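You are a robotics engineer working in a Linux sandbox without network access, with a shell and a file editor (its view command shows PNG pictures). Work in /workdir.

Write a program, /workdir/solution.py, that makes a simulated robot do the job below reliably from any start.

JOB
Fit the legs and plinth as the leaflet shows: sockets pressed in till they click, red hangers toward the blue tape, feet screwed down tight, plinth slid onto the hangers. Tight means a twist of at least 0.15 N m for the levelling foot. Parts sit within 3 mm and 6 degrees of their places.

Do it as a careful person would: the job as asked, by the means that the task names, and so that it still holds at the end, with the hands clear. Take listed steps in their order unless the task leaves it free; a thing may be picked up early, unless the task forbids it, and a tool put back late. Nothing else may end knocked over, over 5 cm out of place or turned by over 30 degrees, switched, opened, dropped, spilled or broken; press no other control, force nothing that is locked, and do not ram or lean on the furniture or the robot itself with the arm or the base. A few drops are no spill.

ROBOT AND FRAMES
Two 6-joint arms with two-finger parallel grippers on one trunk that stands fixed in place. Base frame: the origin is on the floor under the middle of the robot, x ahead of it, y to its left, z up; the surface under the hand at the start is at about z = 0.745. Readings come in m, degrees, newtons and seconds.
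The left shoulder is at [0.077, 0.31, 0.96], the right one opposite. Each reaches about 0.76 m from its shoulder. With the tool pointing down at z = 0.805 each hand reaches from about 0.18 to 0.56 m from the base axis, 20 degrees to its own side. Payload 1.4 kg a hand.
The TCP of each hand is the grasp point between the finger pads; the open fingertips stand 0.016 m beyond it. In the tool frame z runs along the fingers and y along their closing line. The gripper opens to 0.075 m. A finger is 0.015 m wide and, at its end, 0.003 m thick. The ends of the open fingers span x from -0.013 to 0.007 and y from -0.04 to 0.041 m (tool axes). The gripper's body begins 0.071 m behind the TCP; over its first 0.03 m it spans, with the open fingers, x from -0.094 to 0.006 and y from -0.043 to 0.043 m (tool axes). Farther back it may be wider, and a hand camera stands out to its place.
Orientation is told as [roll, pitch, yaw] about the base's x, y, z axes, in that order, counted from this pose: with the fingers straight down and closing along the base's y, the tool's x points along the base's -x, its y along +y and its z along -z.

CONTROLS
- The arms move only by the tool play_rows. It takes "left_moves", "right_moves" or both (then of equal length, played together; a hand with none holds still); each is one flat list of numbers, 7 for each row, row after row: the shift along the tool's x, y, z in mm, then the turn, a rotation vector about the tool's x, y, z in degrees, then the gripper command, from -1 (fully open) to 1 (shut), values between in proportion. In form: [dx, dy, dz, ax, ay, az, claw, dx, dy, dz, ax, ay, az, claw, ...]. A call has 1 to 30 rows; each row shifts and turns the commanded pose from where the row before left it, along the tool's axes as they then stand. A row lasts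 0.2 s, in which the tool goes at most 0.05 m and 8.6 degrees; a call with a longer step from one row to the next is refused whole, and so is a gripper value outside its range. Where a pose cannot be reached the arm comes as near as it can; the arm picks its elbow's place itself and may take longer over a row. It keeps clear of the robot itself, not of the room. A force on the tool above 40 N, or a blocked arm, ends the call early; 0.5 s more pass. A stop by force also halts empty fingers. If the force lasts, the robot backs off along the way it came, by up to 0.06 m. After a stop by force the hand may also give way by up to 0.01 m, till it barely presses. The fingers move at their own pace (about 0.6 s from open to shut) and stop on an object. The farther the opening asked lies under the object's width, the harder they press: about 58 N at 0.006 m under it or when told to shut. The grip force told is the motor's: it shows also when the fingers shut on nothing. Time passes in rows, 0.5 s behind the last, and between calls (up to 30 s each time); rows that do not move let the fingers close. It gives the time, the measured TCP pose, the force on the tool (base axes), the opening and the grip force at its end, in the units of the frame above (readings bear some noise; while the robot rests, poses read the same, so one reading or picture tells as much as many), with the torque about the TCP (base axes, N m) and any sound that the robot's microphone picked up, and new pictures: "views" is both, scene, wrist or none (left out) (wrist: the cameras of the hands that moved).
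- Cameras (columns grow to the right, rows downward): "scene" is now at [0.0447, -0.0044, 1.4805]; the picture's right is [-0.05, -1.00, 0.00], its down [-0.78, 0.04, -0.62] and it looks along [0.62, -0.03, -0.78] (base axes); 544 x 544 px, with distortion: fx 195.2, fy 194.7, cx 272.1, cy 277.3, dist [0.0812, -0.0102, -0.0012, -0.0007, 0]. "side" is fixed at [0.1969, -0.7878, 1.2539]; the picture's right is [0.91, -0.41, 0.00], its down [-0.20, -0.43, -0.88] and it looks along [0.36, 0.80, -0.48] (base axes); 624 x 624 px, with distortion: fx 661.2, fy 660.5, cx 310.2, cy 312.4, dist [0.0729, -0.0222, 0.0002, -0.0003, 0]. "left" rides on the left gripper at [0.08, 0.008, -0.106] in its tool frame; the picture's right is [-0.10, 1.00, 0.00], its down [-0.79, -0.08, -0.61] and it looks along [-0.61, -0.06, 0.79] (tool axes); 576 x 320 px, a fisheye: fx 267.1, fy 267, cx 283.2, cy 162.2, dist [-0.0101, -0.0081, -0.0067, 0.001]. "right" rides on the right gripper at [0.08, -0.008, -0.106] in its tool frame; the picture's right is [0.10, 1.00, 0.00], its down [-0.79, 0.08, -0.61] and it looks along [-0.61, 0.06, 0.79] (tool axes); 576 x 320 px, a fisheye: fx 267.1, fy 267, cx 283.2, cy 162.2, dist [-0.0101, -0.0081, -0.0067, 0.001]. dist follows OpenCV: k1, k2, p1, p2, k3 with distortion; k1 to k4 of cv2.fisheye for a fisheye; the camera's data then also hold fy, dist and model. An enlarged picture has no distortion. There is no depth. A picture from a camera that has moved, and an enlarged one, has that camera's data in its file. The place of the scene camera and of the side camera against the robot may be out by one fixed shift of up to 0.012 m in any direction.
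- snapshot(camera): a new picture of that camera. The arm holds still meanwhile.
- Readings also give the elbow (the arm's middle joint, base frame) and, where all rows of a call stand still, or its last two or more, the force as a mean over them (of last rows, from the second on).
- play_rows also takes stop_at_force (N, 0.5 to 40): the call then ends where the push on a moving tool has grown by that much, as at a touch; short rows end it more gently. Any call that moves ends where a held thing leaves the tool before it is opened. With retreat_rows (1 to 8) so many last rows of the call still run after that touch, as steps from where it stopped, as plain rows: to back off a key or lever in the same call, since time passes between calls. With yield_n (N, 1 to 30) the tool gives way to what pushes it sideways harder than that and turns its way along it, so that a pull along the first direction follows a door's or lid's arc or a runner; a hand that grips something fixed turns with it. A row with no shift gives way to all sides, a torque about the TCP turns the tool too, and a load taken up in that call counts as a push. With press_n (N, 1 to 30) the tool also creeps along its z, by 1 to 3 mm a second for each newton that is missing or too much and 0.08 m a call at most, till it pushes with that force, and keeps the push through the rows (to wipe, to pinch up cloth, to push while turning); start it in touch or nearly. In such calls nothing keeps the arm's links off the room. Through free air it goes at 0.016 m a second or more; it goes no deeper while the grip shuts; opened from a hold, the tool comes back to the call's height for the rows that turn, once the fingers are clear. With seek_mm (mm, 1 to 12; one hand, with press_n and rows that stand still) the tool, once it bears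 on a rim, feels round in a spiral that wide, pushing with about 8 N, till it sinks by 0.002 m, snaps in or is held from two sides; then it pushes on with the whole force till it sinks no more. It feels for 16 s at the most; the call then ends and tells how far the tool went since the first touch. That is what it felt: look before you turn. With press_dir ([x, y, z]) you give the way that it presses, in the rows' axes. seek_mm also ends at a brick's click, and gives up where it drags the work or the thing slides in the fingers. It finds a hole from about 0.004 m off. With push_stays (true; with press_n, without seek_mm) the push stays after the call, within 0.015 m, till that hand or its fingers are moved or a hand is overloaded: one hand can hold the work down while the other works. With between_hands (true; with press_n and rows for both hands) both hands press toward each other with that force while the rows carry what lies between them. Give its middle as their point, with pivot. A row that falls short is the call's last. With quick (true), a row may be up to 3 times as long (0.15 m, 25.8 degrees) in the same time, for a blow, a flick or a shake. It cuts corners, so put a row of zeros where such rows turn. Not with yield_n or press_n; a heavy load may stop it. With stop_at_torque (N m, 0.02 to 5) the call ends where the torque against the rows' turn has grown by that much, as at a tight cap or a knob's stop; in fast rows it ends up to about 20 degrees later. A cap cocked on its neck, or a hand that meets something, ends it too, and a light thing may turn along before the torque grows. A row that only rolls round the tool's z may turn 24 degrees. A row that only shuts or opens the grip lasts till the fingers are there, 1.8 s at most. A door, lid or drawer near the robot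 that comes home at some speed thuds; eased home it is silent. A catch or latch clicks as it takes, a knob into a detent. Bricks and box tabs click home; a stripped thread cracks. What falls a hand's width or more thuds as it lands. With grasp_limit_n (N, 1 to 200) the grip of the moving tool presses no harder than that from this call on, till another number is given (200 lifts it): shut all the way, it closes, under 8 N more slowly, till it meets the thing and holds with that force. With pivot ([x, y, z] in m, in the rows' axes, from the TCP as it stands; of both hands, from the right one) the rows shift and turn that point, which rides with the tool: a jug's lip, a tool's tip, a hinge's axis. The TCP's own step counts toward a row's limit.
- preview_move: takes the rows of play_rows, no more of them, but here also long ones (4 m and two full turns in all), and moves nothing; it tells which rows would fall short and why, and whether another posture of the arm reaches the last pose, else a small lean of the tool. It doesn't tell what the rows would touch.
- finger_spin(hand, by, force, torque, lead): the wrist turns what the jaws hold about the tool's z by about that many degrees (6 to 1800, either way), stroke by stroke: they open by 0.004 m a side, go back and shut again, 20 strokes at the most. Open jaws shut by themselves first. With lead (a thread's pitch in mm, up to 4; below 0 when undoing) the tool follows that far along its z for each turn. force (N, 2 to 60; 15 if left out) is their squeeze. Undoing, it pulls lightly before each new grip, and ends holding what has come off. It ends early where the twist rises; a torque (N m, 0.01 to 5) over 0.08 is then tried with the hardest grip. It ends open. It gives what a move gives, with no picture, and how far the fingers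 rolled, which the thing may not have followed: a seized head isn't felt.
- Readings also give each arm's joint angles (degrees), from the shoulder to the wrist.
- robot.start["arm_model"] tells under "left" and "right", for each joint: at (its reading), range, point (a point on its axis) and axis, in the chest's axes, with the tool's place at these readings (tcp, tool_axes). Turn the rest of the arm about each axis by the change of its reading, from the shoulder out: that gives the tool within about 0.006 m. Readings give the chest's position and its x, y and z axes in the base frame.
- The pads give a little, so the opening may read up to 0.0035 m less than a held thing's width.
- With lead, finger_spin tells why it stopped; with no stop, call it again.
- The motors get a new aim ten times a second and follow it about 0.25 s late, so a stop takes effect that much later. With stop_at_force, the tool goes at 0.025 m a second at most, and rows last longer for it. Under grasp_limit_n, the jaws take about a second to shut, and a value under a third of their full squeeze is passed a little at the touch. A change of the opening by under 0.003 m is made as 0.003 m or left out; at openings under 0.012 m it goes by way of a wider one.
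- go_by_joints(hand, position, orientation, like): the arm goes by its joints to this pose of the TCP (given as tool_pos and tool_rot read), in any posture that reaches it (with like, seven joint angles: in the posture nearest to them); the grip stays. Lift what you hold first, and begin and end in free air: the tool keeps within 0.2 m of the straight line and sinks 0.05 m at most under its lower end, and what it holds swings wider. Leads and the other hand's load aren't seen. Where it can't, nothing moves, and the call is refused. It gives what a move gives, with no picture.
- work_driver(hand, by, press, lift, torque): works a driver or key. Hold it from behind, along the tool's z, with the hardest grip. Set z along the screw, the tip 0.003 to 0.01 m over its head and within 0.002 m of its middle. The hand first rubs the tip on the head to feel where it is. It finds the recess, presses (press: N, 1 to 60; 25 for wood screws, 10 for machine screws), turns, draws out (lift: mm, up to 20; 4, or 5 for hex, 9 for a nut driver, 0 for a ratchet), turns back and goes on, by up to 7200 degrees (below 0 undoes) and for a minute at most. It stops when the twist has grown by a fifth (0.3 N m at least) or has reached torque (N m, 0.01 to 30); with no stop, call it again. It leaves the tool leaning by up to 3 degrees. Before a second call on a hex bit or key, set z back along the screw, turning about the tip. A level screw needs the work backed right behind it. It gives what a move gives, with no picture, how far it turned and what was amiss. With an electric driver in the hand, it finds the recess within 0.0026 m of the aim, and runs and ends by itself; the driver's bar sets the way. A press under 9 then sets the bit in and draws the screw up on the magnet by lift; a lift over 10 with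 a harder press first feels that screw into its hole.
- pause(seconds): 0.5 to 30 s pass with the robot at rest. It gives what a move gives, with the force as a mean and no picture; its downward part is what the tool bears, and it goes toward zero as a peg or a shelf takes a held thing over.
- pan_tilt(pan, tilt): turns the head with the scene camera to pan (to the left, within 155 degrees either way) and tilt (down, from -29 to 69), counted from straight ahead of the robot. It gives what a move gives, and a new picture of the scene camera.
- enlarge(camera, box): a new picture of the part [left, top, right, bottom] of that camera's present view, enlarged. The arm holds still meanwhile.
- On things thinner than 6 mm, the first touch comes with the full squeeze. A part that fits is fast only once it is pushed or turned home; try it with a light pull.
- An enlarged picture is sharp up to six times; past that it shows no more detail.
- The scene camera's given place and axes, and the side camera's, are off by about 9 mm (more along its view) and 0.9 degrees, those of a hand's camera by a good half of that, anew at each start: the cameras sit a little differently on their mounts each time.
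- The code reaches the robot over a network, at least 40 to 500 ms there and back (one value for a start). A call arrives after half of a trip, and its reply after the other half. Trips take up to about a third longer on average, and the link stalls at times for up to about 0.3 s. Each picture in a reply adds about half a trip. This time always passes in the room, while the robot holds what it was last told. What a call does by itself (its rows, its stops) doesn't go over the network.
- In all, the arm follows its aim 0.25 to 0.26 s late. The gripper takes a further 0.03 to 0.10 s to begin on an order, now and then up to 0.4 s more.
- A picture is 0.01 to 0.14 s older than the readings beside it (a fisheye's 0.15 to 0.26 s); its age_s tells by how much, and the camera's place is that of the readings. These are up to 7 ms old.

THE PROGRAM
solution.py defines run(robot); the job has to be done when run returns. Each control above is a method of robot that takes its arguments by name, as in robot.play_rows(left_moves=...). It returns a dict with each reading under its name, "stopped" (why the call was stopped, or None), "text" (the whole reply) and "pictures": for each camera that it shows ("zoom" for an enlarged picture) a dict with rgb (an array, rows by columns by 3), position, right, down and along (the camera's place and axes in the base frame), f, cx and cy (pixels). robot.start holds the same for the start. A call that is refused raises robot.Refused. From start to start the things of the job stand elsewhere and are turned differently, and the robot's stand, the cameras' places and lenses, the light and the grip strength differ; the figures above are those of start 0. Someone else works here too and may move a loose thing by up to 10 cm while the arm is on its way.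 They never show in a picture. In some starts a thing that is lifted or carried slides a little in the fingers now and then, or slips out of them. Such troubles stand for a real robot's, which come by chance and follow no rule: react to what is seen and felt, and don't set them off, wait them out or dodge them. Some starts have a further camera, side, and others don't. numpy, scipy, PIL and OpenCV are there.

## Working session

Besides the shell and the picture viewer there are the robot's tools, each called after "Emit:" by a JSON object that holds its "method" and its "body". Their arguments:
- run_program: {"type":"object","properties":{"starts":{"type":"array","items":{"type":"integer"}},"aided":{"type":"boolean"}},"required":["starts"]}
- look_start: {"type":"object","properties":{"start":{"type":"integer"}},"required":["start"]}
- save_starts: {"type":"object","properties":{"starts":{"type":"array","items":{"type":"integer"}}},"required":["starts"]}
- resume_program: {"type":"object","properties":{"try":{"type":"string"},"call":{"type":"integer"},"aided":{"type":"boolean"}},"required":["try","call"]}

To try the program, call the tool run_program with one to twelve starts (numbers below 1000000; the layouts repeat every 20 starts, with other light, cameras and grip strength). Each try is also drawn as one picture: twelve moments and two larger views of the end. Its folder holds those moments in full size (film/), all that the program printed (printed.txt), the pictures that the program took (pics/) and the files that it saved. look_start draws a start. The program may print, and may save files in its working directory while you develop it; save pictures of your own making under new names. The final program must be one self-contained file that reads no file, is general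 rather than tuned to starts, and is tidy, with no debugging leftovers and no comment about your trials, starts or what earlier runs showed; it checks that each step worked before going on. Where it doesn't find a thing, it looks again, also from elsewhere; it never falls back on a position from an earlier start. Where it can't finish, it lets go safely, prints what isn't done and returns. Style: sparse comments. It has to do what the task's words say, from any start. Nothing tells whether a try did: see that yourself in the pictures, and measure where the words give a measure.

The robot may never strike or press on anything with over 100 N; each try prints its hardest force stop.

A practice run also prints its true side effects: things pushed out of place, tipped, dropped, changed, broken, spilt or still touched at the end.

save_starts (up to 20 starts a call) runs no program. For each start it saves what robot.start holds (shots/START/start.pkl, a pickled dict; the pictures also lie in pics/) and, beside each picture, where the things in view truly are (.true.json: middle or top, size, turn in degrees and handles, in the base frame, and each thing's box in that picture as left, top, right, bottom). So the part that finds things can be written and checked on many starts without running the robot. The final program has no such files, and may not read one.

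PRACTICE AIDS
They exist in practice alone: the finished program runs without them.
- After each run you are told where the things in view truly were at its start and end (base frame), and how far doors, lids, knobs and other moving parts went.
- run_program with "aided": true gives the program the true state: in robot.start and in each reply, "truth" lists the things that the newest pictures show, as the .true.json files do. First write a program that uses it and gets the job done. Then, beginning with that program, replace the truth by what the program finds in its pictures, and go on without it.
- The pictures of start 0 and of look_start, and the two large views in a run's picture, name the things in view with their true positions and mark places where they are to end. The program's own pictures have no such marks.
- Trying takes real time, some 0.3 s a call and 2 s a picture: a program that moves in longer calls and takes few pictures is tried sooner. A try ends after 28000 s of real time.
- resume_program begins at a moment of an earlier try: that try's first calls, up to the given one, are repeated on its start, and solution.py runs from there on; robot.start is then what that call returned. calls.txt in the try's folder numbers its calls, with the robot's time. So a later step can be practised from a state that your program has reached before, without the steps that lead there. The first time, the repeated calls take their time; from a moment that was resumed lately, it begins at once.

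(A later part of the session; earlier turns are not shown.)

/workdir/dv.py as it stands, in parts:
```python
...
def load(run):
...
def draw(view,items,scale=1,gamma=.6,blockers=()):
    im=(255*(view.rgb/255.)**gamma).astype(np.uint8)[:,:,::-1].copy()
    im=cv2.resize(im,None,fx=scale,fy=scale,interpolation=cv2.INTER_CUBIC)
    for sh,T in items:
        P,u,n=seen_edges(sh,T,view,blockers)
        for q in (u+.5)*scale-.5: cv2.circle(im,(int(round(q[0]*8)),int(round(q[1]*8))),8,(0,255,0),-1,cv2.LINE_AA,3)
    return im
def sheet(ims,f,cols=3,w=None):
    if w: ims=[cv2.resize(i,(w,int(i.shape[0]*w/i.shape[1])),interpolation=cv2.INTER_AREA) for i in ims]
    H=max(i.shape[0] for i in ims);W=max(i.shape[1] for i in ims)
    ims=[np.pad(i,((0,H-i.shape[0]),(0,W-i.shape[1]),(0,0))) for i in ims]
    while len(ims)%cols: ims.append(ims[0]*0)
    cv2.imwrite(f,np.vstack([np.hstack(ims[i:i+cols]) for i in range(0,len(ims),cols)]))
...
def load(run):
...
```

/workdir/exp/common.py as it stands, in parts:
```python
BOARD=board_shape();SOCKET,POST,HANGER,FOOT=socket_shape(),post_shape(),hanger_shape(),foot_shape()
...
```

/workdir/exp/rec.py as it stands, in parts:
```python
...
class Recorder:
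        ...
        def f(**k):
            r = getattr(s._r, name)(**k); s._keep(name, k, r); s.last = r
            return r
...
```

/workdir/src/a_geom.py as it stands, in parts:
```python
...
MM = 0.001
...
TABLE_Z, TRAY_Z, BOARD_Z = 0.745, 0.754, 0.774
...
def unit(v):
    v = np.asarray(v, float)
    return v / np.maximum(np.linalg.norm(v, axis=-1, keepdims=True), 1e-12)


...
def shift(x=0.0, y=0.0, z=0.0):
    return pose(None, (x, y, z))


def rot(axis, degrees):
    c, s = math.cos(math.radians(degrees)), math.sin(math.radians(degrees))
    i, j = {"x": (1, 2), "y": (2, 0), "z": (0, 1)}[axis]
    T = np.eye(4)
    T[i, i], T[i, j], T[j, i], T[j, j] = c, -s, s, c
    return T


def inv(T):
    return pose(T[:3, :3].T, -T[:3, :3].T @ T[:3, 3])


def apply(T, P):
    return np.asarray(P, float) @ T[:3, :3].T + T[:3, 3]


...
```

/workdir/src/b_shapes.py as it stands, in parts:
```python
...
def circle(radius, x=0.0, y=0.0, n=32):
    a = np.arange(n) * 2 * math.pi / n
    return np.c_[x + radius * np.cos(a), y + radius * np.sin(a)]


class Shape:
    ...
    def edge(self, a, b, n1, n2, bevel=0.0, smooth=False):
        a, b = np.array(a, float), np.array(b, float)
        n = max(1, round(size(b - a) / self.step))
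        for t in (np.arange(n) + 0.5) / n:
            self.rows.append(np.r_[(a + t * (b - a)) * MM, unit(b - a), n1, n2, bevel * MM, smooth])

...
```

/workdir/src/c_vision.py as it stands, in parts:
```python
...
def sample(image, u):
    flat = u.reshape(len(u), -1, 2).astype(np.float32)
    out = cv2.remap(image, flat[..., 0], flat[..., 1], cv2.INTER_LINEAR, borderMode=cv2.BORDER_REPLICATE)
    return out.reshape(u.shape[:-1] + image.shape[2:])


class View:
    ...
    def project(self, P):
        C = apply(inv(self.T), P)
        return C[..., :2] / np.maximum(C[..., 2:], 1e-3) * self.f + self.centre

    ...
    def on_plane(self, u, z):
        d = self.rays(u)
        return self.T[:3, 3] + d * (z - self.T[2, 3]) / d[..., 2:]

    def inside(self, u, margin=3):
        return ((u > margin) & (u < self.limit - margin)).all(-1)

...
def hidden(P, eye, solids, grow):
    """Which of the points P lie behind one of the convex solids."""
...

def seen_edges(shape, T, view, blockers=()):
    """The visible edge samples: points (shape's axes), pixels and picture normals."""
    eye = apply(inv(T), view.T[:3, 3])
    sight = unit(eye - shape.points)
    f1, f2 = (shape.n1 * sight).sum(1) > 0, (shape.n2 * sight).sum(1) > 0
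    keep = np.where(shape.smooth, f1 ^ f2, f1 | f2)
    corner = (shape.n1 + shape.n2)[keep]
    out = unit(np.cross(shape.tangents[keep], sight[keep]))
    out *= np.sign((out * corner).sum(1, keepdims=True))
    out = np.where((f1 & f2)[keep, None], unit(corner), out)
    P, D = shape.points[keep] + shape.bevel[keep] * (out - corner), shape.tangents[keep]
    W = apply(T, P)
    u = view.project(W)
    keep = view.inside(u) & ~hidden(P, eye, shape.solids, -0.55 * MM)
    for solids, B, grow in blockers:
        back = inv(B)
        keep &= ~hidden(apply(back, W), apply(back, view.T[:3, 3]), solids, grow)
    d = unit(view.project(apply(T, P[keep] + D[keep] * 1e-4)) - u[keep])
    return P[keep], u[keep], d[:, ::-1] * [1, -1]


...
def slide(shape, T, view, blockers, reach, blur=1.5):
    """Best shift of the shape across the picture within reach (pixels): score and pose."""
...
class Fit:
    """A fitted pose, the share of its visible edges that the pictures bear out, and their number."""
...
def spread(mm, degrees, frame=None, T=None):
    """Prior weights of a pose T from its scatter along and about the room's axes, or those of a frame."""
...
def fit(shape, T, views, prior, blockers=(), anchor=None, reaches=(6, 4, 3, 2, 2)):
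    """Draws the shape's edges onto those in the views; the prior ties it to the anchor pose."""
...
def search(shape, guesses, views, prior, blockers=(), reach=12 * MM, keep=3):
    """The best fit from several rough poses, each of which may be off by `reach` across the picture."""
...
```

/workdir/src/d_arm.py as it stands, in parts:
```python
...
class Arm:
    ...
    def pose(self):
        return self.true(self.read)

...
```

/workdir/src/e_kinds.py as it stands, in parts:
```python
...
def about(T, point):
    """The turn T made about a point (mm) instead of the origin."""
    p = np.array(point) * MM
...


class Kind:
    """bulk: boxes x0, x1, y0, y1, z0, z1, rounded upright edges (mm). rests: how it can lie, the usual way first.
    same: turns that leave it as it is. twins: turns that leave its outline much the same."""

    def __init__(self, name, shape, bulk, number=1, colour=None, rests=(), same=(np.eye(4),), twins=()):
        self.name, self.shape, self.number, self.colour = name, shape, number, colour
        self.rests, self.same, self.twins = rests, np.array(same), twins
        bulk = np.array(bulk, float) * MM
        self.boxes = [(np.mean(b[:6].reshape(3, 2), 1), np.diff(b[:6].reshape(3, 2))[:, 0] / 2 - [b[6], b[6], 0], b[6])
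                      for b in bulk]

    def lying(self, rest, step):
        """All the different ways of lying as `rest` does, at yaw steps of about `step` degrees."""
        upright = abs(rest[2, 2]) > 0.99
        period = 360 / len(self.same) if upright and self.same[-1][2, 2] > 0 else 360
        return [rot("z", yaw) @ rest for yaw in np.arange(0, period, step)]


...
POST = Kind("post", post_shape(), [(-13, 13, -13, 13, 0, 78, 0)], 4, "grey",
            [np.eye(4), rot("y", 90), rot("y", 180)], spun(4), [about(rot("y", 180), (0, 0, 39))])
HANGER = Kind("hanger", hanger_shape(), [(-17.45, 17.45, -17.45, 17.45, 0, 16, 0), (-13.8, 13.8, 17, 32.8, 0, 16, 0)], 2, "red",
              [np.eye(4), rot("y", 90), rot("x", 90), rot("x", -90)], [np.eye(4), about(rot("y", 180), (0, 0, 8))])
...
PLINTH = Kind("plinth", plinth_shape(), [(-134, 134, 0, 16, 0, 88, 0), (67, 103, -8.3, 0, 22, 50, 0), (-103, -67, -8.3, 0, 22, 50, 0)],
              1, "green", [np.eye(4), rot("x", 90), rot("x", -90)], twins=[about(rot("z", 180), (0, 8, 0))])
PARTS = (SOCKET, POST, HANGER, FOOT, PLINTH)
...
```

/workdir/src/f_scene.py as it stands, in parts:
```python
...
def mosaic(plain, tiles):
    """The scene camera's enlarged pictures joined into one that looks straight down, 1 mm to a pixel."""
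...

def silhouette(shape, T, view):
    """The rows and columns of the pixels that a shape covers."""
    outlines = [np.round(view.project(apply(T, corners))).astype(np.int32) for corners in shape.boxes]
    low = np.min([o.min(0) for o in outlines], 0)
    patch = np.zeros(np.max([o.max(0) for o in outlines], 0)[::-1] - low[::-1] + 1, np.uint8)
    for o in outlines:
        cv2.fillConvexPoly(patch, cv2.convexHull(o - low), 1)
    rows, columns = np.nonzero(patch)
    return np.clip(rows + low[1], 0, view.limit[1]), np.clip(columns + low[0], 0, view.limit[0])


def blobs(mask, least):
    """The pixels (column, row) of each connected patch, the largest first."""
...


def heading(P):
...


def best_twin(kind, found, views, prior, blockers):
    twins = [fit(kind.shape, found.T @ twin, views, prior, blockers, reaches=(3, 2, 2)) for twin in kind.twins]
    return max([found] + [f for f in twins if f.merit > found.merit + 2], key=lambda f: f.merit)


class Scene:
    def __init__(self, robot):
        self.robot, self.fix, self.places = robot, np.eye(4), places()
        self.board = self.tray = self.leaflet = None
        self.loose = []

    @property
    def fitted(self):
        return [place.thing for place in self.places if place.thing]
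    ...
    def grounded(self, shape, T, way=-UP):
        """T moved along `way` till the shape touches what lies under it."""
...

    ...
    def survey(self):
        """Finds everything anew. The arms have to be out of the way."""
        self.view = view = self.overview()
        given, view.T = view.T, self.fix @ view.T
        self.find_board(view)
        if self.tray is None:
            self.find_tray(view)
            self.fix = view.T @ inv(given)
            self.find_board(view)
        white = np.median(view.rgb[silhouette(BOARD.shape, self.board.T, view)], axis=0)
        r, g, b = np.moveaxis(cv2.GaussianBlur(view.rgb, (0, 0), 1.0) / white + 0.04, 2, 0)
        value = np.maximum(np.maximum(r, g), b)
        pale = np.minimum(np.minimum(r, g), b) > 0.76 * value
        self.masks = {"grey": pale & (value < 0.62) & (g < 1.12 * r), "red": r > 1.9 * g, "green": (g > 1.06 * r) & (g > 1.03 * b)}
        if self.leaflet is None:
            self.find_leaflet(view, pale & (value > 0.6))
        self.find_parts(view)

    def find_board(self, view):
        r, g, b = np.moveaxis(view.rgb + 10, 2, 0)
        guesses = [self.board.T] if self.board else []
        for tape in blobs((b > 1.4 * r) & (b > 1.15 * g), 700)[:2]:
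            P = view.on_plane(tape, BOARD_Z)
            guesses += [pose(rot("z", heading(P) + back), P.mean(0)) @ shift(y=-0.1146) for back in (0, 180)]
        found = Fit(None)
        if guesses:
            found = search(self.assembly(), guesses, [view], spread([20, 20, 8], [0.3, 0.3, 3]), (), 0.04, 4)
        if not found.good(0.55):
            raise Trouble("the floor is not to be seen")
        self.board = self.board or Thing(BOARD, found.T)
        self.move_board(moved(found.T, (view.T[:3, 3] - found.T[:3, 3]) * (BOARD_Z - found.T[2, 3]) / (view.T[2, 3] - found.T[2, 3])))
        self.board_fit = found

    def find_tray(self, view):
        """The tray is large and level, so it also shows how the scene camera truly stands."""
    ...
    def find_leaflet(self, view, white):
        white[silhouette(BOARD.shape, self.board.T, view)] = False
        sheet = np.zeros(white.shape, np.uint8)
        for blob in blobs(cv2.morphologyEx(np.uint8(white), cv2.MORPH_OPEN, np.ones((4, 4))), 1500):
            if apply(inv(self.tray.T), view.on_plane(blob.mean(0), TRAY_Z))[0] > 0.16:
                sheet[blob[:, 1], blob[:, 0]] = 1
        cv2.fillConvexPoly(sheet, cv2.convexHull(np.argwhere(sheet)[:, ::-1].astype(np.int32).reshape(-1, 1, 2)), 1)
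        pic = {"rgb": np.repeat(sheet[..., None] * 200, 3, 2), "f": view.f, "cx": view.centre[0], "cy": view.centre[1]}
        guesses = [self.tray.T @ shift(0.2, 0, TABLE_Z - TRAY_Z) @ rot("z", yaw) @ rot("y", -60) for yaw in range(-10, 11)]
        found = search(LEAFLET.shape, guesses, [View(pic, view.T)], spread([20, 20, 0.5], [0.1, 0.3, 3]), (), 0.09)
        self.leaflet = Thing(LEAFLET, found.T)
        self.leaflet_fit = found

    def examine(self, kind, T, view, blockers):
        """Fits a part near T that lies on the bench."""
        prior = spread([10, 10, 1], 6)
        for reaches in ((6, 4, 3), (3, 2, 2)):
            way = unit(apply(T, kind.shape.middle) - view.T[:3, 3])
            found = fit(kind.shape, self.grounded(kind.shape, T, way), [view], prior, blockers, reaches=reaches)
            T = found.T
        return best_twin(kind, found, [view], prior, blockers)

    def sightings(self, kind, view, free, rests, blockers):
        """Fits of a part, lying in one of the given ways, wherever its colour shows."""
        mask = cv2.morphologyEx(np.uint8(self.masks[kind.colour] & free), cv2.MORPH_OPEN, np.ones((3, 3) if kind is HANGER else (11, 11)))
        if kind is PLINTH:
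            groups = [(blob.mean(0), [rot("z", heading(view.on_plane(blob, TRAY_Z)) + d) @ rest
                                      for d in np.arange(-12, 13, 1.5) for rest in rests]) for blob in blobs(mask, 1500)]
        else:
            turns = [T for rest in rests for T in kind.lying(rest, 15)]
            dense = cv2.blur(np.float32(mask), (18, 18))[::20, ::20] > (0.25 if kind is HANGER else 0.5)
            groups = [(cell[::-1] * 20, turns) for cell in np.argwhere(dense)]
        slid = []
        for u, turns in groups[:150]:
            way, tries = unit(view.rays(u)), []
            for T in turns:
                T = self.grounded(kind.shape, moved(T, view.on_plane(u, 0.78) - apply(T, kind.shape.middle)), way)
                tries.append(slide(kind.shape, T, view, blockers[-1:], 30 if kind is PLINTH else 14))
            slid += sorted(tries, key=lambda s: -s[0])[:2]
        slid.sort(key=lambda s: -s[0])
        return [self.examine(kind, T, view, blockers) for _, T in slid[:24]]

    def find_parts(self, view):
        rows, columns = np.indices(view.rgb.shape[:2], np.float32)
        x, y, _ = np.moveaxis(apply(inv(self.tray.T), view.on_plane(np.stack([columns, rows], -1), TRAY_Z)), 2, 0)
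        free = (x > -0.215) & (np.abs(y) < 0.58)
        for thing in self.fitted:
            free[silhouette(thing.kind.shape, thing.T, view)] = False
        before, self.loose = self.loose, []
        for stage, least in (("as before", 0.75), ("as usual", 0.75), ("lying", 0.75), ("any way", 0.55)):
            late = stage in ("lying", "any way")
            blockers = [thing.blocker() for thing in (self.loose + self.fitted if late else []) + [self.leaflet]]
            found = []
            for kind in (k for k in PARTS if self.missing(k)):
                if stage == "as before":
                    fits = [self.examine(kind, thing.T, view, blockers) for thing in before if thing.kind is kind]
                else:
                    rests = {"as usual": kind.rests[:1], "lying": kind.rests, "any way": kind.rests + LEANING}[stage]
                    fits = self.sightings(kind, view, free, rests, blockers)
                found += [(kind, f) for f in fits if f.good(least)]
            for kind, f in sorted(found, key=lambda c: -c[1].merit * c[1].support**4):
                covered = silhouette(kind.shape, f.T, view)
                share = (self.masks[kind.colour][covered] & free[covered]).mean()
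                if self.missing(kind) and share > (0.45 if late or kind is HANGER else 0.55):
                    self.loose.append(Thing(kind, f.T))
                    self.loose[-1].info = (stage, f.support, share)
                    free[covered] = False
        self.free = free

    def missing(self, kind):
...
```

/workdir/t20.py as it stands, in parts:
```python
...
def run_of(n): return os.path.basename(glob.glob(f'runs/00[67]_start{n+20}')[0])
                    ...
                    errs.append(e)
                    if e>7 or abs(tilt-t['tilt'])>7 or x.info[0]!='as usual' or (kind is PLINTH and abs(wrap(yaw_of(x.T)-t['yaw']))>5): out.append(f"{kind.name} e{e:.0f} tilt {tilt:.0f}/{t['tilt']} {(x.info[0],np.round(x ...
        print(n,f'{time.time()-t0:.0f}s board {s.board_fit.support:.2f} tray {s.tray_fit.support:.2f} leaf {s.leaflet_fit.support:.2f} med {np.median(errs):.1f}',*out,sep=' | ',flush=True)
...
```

View /tmp/a.png

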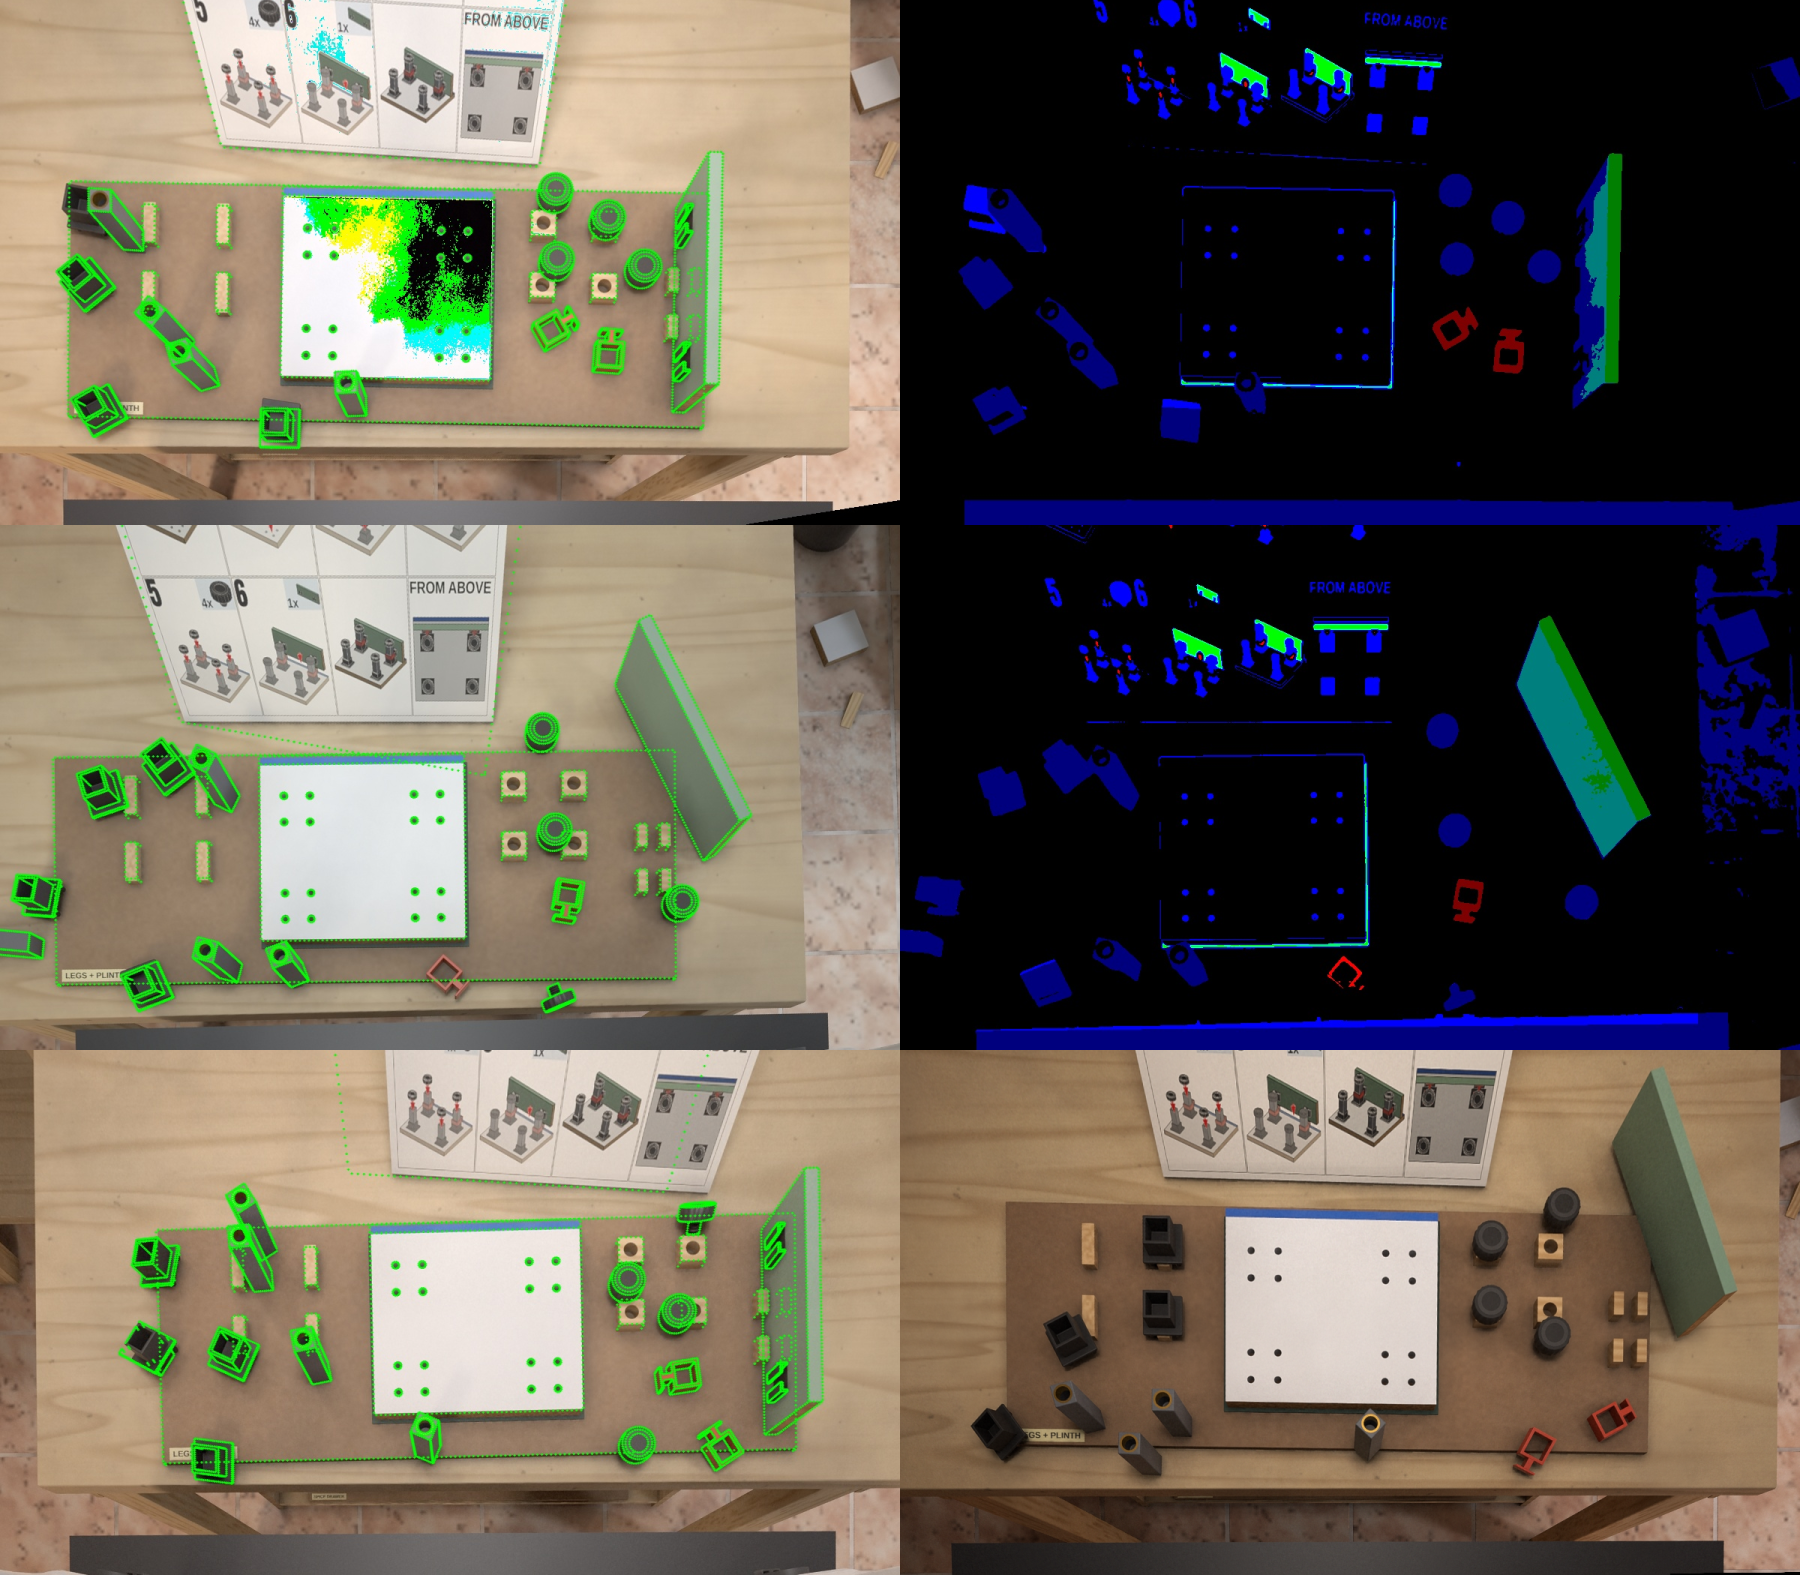

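```bash
cd /workdir; python3 - <<'E'
s=open('src/f_scene.py').read()
old=s[s.index("        self.find_board(view)\n        if self.tray is None"):s.index("    def find_board")]
new='''        masks = self.masks = colours(view.rgb)
        self.find_board(view, masks["blue"])
        if self.tray is None:
            self.find_tray(view)
            self.fix = view.T @ inv(given)
            self.find_board(view, masks["blue"])
            self.find_leaflet(view, masks["white"])
        self.find_parts(view)

'''
s=s.replace(old,new)
s=s.replace('''    def find_board(self, view):
        r, g, b = np.moveaxis(view.rgb + 10, 2, 0)
''','''    def find_board(self, view, blue):
''').replace("blobs((b > 1.4 * r) & (b > 1.15 * g), 700)","blobs(blue, 700)")
s=s.replace('''def silhouette(''','''def colours(rgb):
    """Masks of the colours that matter, with the floor and the leaflet taken as white."""
    rgb = cv2.GaussianBlur(rgb, (0, 0), 1.0)
    middle = rgb[::4, 300:-300:4].reshape(-1, 3)
    white = np.median(middle[middle[:, 2] >= np.percentile(middle[:, 2], 90)], axis=0)
    r, g, b = np.moveaxis(rgb / white + 0.04, 2, 0)
    most, least = np.maximum(np.maximum(r, g), b), np.minimum(np.minimum(r, g), b)
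    return {"white": (least > 0.86 * most) & (most > 0.6), "grey": (least > 0.76 * most) & (most < 0.66) & (g < 1.1 * r),
            "red": (r > 1.4 * g) & (r - g > 3 * (g - b)), "green": (g > 1.06 * r) & (g > 1.03 * b), "blue": (b > 1.4 * r) & (b > 1.15 * g)}


def silhouette(''')
s=s.replace('''        guesses = [self.tray.T @ shift(0.2, 0, TABLE_Z - TRAY_Z) @ rot("z", yaw) @ rot("y", -60) for yaw in range(-10, 11)]
''','''        P = view.on_plane(np.argwhere(sheet)[::20, ::-1], TABLE_Z)
        foot = P[P[:, 0] < P[:, 0].min() + 0.06].mean(0) - [0.03, 0, 0]
        guesses = [pose(rot("z", yaw) @ rot("y", -60), foot) for yaw in range(-12, 13)]
''')
old=s[s.index("    def examine("):s.index("    def sightings(")]
new='''    def examine(self, kind, T, view, blockers):
        """Fits a part near T that lies on the bench, perhaps tilted on an edge."""
        prior, best = spread([10, 10, 1], 6), Fit(T)
        for start in [T] + tilts(kind, T):
            for reaches in ((6, 4, 3), (3, 2, 2)):
                start = self.grounded(kind.shape, start, unit(apply(start, kind.shape.middle) - view.T[:3, 3]))
                if reaches[0] > 3:
                    start = slide(kind.shape, start, view, blockers, 8)[1]
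                found = fit(kind.shape, start, [view], prior, blockers, reaches=reaches)
                start = found.T
            best = max(best, found, key=lambda f: f.support * (f.count > 24))
            if not 0.5 < best.support < 0.92:
                break
        return right_way_round(kind, best, view, prior, blockers)

'''
s=s.replace(old,new)
old=s[s.index("def best_twin("):s.index("class Scene:")]
new='''def tilts(kind, T, degrees=14):
    c = apply(T, kind.shape.middle) / MM
    return [about(rot(axis, side * degrees), c) @ T for axis in "xy" for side in (1, -1)]


def right_way_round(kind, found, view, prior, blockers):
    """Tells a post's brass end from its plain one, and the plinth's back from its front."""
    if kind is POST:
        votes = 0
        for z, end in ((78, 1), (0, -1)):
            ring = apply(found.T, np.c_[circle(9.4, n=16), np.full(16, z)] * MM)
            seen = view.inside(view.project(ring)) & ~covered(ring, view, blockers)
            if seen.sum() > 5 and unit(view.T[:3, 3] - ring.mean(0)) @ found.T[:3, 2] * end > 0.25:
                r, _, b = sample(view.rgb, view.project(ring[seen])[None])[0].T + 8
                votes += end * (1 if np.percentile(r / b, 60) > 1.4 else -1)
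        return Fit(found.T @ about(rot("y", 180), (0, 0, 39)), found.support, found.count) if votes < 0 else found
    if kind is PLINTH:
        other = fit(kind.shape, found.T @ about(rot("z", 180), (0, 8, 0)), [view], prior, blockers, reaches=(3, 2, 2))
        return max(found, other, key=lambda f: f.merit)
    return found


'''
s=s.replace(old,new)
s=s.replace('(("as before", 0.75), ("as usual", 0.75), ("lying", 0.75), ("any way", 0.55))','(("as before", 0.8), ("as usual", 0.82), ("lying", 0.85), ("any way", 0.55))')
s=s.replace('''                covered = silhouette(kind.shape, f.T, view)
                share = (self.masks[kind.colour][covered] & free[covered]).mean()
                if self.missing(kind) and share > (0.45 if late or kind is HANGER else 0.55):''','''                patch = silhouette(kind.shape, f.T, view)
                share = (self.masks[kind.colour][patch] & free[patch]).mean()
                if self.missing(kind) and share > max(0.25, (0.3 if kind is HANGER else 0.5) * (free[patch].mean() if late else 1)):''').replace("free[covered] = False","free[patch] = False")
s=s.replace("for _, T in slid[:24]]","for _, T in slid[:6 + 5 * self.missing(kind)]]")
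open('src/f_scene.py','w').write(s)
s=open('src/c_vision.py').read()
s=s.replace('''def seen_edges(''','''def covered(P, view, blockers):
    out = np.zeros(len(P), bool)
    for solids, T, grow in blockers:
        back = inv(T)
        out |= hidden(apply(back, P), apply(back, view.T[:3, 3]), solids, grow)
    return out


def seen_edges(''').replace('''    keep = view.inside(u) & ~hidden(P, eye, shape.solids, -0.55 * MM)
    for solids, B, grow in blockers:
        back = inv(B)
        keep &= ~hidden(apply(back, W), apply(back, view.T[:3, 3]), solids, grow)
''','''    keep = view.inside(u) & ~hidden(P, eye, shape.solids, -0.55 * MM) & ~covered(W, view, blockers)
''')
open('src/c_vision.py','w').write(s)
s=open('src/e_kinds.py').read()
s=s.replace(" twins: turns that leave its outline much the same.","").replace(", twins=()","").replace("self.rests, self.same, self.twins = rests, np.array(same), twins","self.rests, self.same = list(rests), np.array(same)").replace(', [about(rot("y", 180), (0, 0, 39))])',')').replace(', twins=[about(rot("z", 180), (0, 8, 0))])',')')
open('src/e_kinds.py','w').write(s)
s=open('dv.py').read().replace("im=(255*(view.rgb/255.)**gamma)","im=(255*np.clip(view.rgb/255.,0,1)**gamma)");open('dv.py','w').write(s)
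s=open('t20.py').read().replace("x.info[0]!='as usual'","x.info[1]<.8");open('t20.py','w').write(s)
E
cat > all20.sh <<'E'
(python3 t20.py 0 1 2 3 4 5 6 7 8 9 > /tmp/o1 2>&1 &  python3 t20.py 10 11 12 13 14 15 16 17 18 19 > /tmp/o2 2>&1; wait); cat /tmp/o1 /tmp/o2 | sed 's/array//g' | cut -c1-330
E
sh all20.sh
```

```text
0 | 8s board 1.00 tray 0.72 leaf 1.00 med 2.3
1 | 9s board 1.00 tray 0.81 leaf 1.00 med 2.3
2 | 8s board 1.00 tray 0.74 leaf 0.99 med 2.0 | post e94 tilt 1/0 ('as usual', ([0.95, 0.67]))
3 | 8s board 1.00 tray 0.69 leaf 0.74 med 2.4 | hanger e2 tilt 23/15 ('as usual', ([0.89, 0.86])) | socket e8 tilt 18/12 ('as usual', ([0.83, 0.78]))
4 | 16s board 1.00 tray 0.70 leaf 0.76 med 3.5 | plinth e8 tilt 3/0 ('any way', ([0.81, 0.74]))
5 | 16s board 0.99 tray 0.77 leaf 0.93 med 2.2 | socket e4 tilt 9/0 ('as usual', ([0.84, 0.7 ]))
6 | 15s board 0.99 tray 0.79 leaf 0.46 med 2.2 | socket e5 tilt 8/0 ('as usual', ([0.86, 0.85]))
7 | 14s board 1.00 tray 0.78 leaf 1.00 med 5.0 | post e7 tilt 90/90 ('lying', ([0.97, 0.81])) | hanger e4 tilt 16/0 ('as usual', ([0.91, 0.94])) | plinth e9 tilt 1/0 ('as usual', ([0.99, 0.93])) | socket e6 tilt 9/0 ('as usual', ([0.89, 0.89]))
8 | 16s board 1.00 tray 0.73 leaf 1.00 med 2.3 | socket e17 tilt 17/15 ('any way', ([0.74, 0.65]))
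9 | 11s board 1.00 tray 0.73 leaf 0.97 med 1.9 | socket e7 tilt 18/15 ('as usual', ([0.84, 0.76]))
10 | 8s board 1.00 tray 0.76 leaf 1.00 med 2.9
11 | 15s board 1.00 tray 0.72 leaf 0.97 med 2.6 | post e61 tilt 88/36 ('lying', ([0.97, 0.73])) | socket e8 tilt 9/0 ('as usual', ([0.89, 0.88])) | socket e4 tilt 10/0 ('as usual', ([0.87, 0.9 ]))
Traceback (most recent call last):
  File "/workdir/t20.py", line 14, in <module>
    t0=time.time();s,tr=scene_of(n);b=[t for t in tr if 'floor' in t['name']][0];d=s.board.T[:3,3]-b['centre'];d[2]=0
                        ~~~~~~~~^^^
  File "/workdir/t20.py", line 6, in scene_of
    s.overview=lambda:v;s.survey();return s,r[0]['truth']
                        ~~~~~~~~^^
  File "/workdir/src/f_scene.py", line 149, in survey
    self.find_board(view, masks["blue"])
    ~~~~~~~~~~~~~~~^^^^^^^^^^^^^^^^^^^^^
  File "/workdir/src/f_scene.py", line 166, in find_board
    raise Trouble("the floor is not to be seen")
dv.Trouble: the floor is not to be seen
```

```bash
cd /workdir; python3 - <<'E'
from dv import *
import t20
ims=[]
for n in(12,6,4,2):
    r=load(t20.run_of(n));v=mosaic(r[0]['pictures']['scene'],[x['pictures']['zoom'] for x in r[1:] if x.get('tag')=='tile']);m=colours(v.rgb)
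    ims.append((np.dstack([m['blue']|m['white'],m['white']|m['grey'],m['white']|m['red']])*255).astype(np.uint8))
    if n==12:
        s=t20.Scene(None);print([len(b) for b in blobs(m['blue'],100)])
        P=v.on_plane(blobs(m['blue'],700)[0],BOARD_Z);print(P.mean(0),heading(P))
        for back in(0,180):
            f=search(BOARD.shape,[pose(rot("z", heading(P) + back), P.mean(0)) @ shift(y=-0.1146)],[v],spread([20, 20, 8], [0.3, 0.3, 3]), (), 0.04, 4);print(f.support,f.T[:3,3])
sheet(ims,'/tmp/a.png',2,800)
E
```

```text
[3124, 452]
[0.6043 0.0238 0.774 ] -91.2445546089382
0.47548016905784607 [0.4753 0.0224 0.7811]
0.46980971097946167 [0.7209 0.0155 0.7712]
```

View /tmp/a.png

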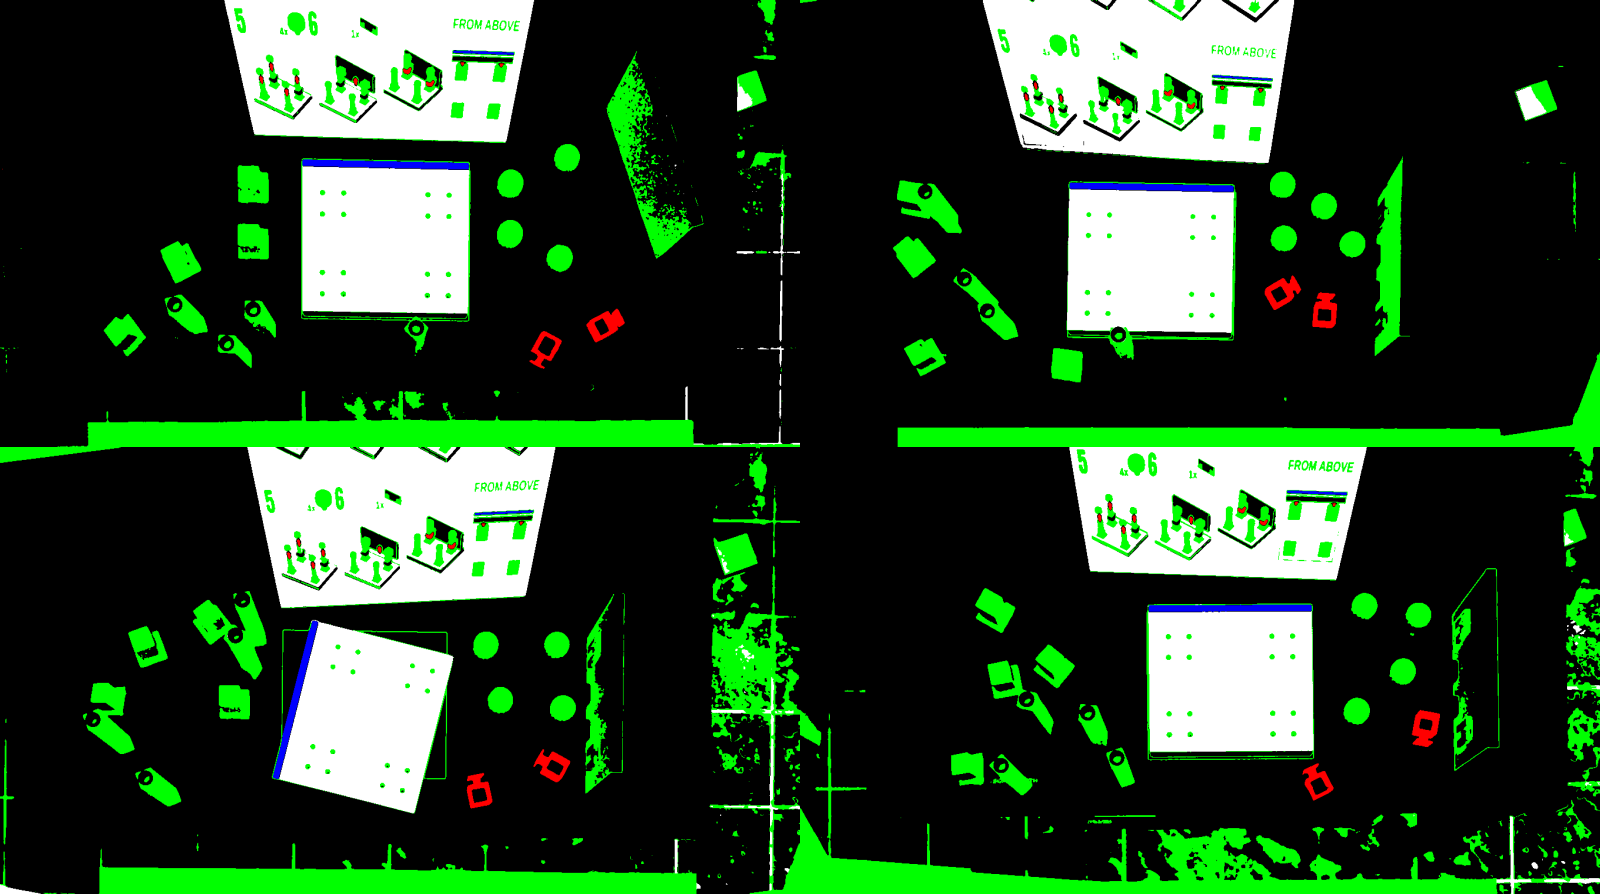

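```bash
cd /workdir && wc -l src/*.py exp/*.py && cat build.sh
```

```text
  100 src/a_geom.py
  208 src/b_shapes.py
  210 src/c_vision.py
  165 src/d_arm.py
   74 src/e_kinds.py
  262 src/f_scene.py
   68 exp/base.py
  118 exp/common.py
   16 exp/e1.py
   20 exp/e2.py
   12 exp/e3.py
   13 exp/e4.py
   23 exp/e5.py
   26 exp/e6.py
   37 exp/e7.py
   48 exp/e8.py
   91 exp/e9.py
   13 exp/log.py
   16 exp/rec.py
 1520 total
#!/bin/sh
# ./build.sh [extra files] : src/*.py (+ dev extras) -> solution.py
cat src/*.py "$@" > solution.py
python3 -m py_compile solution.py
```

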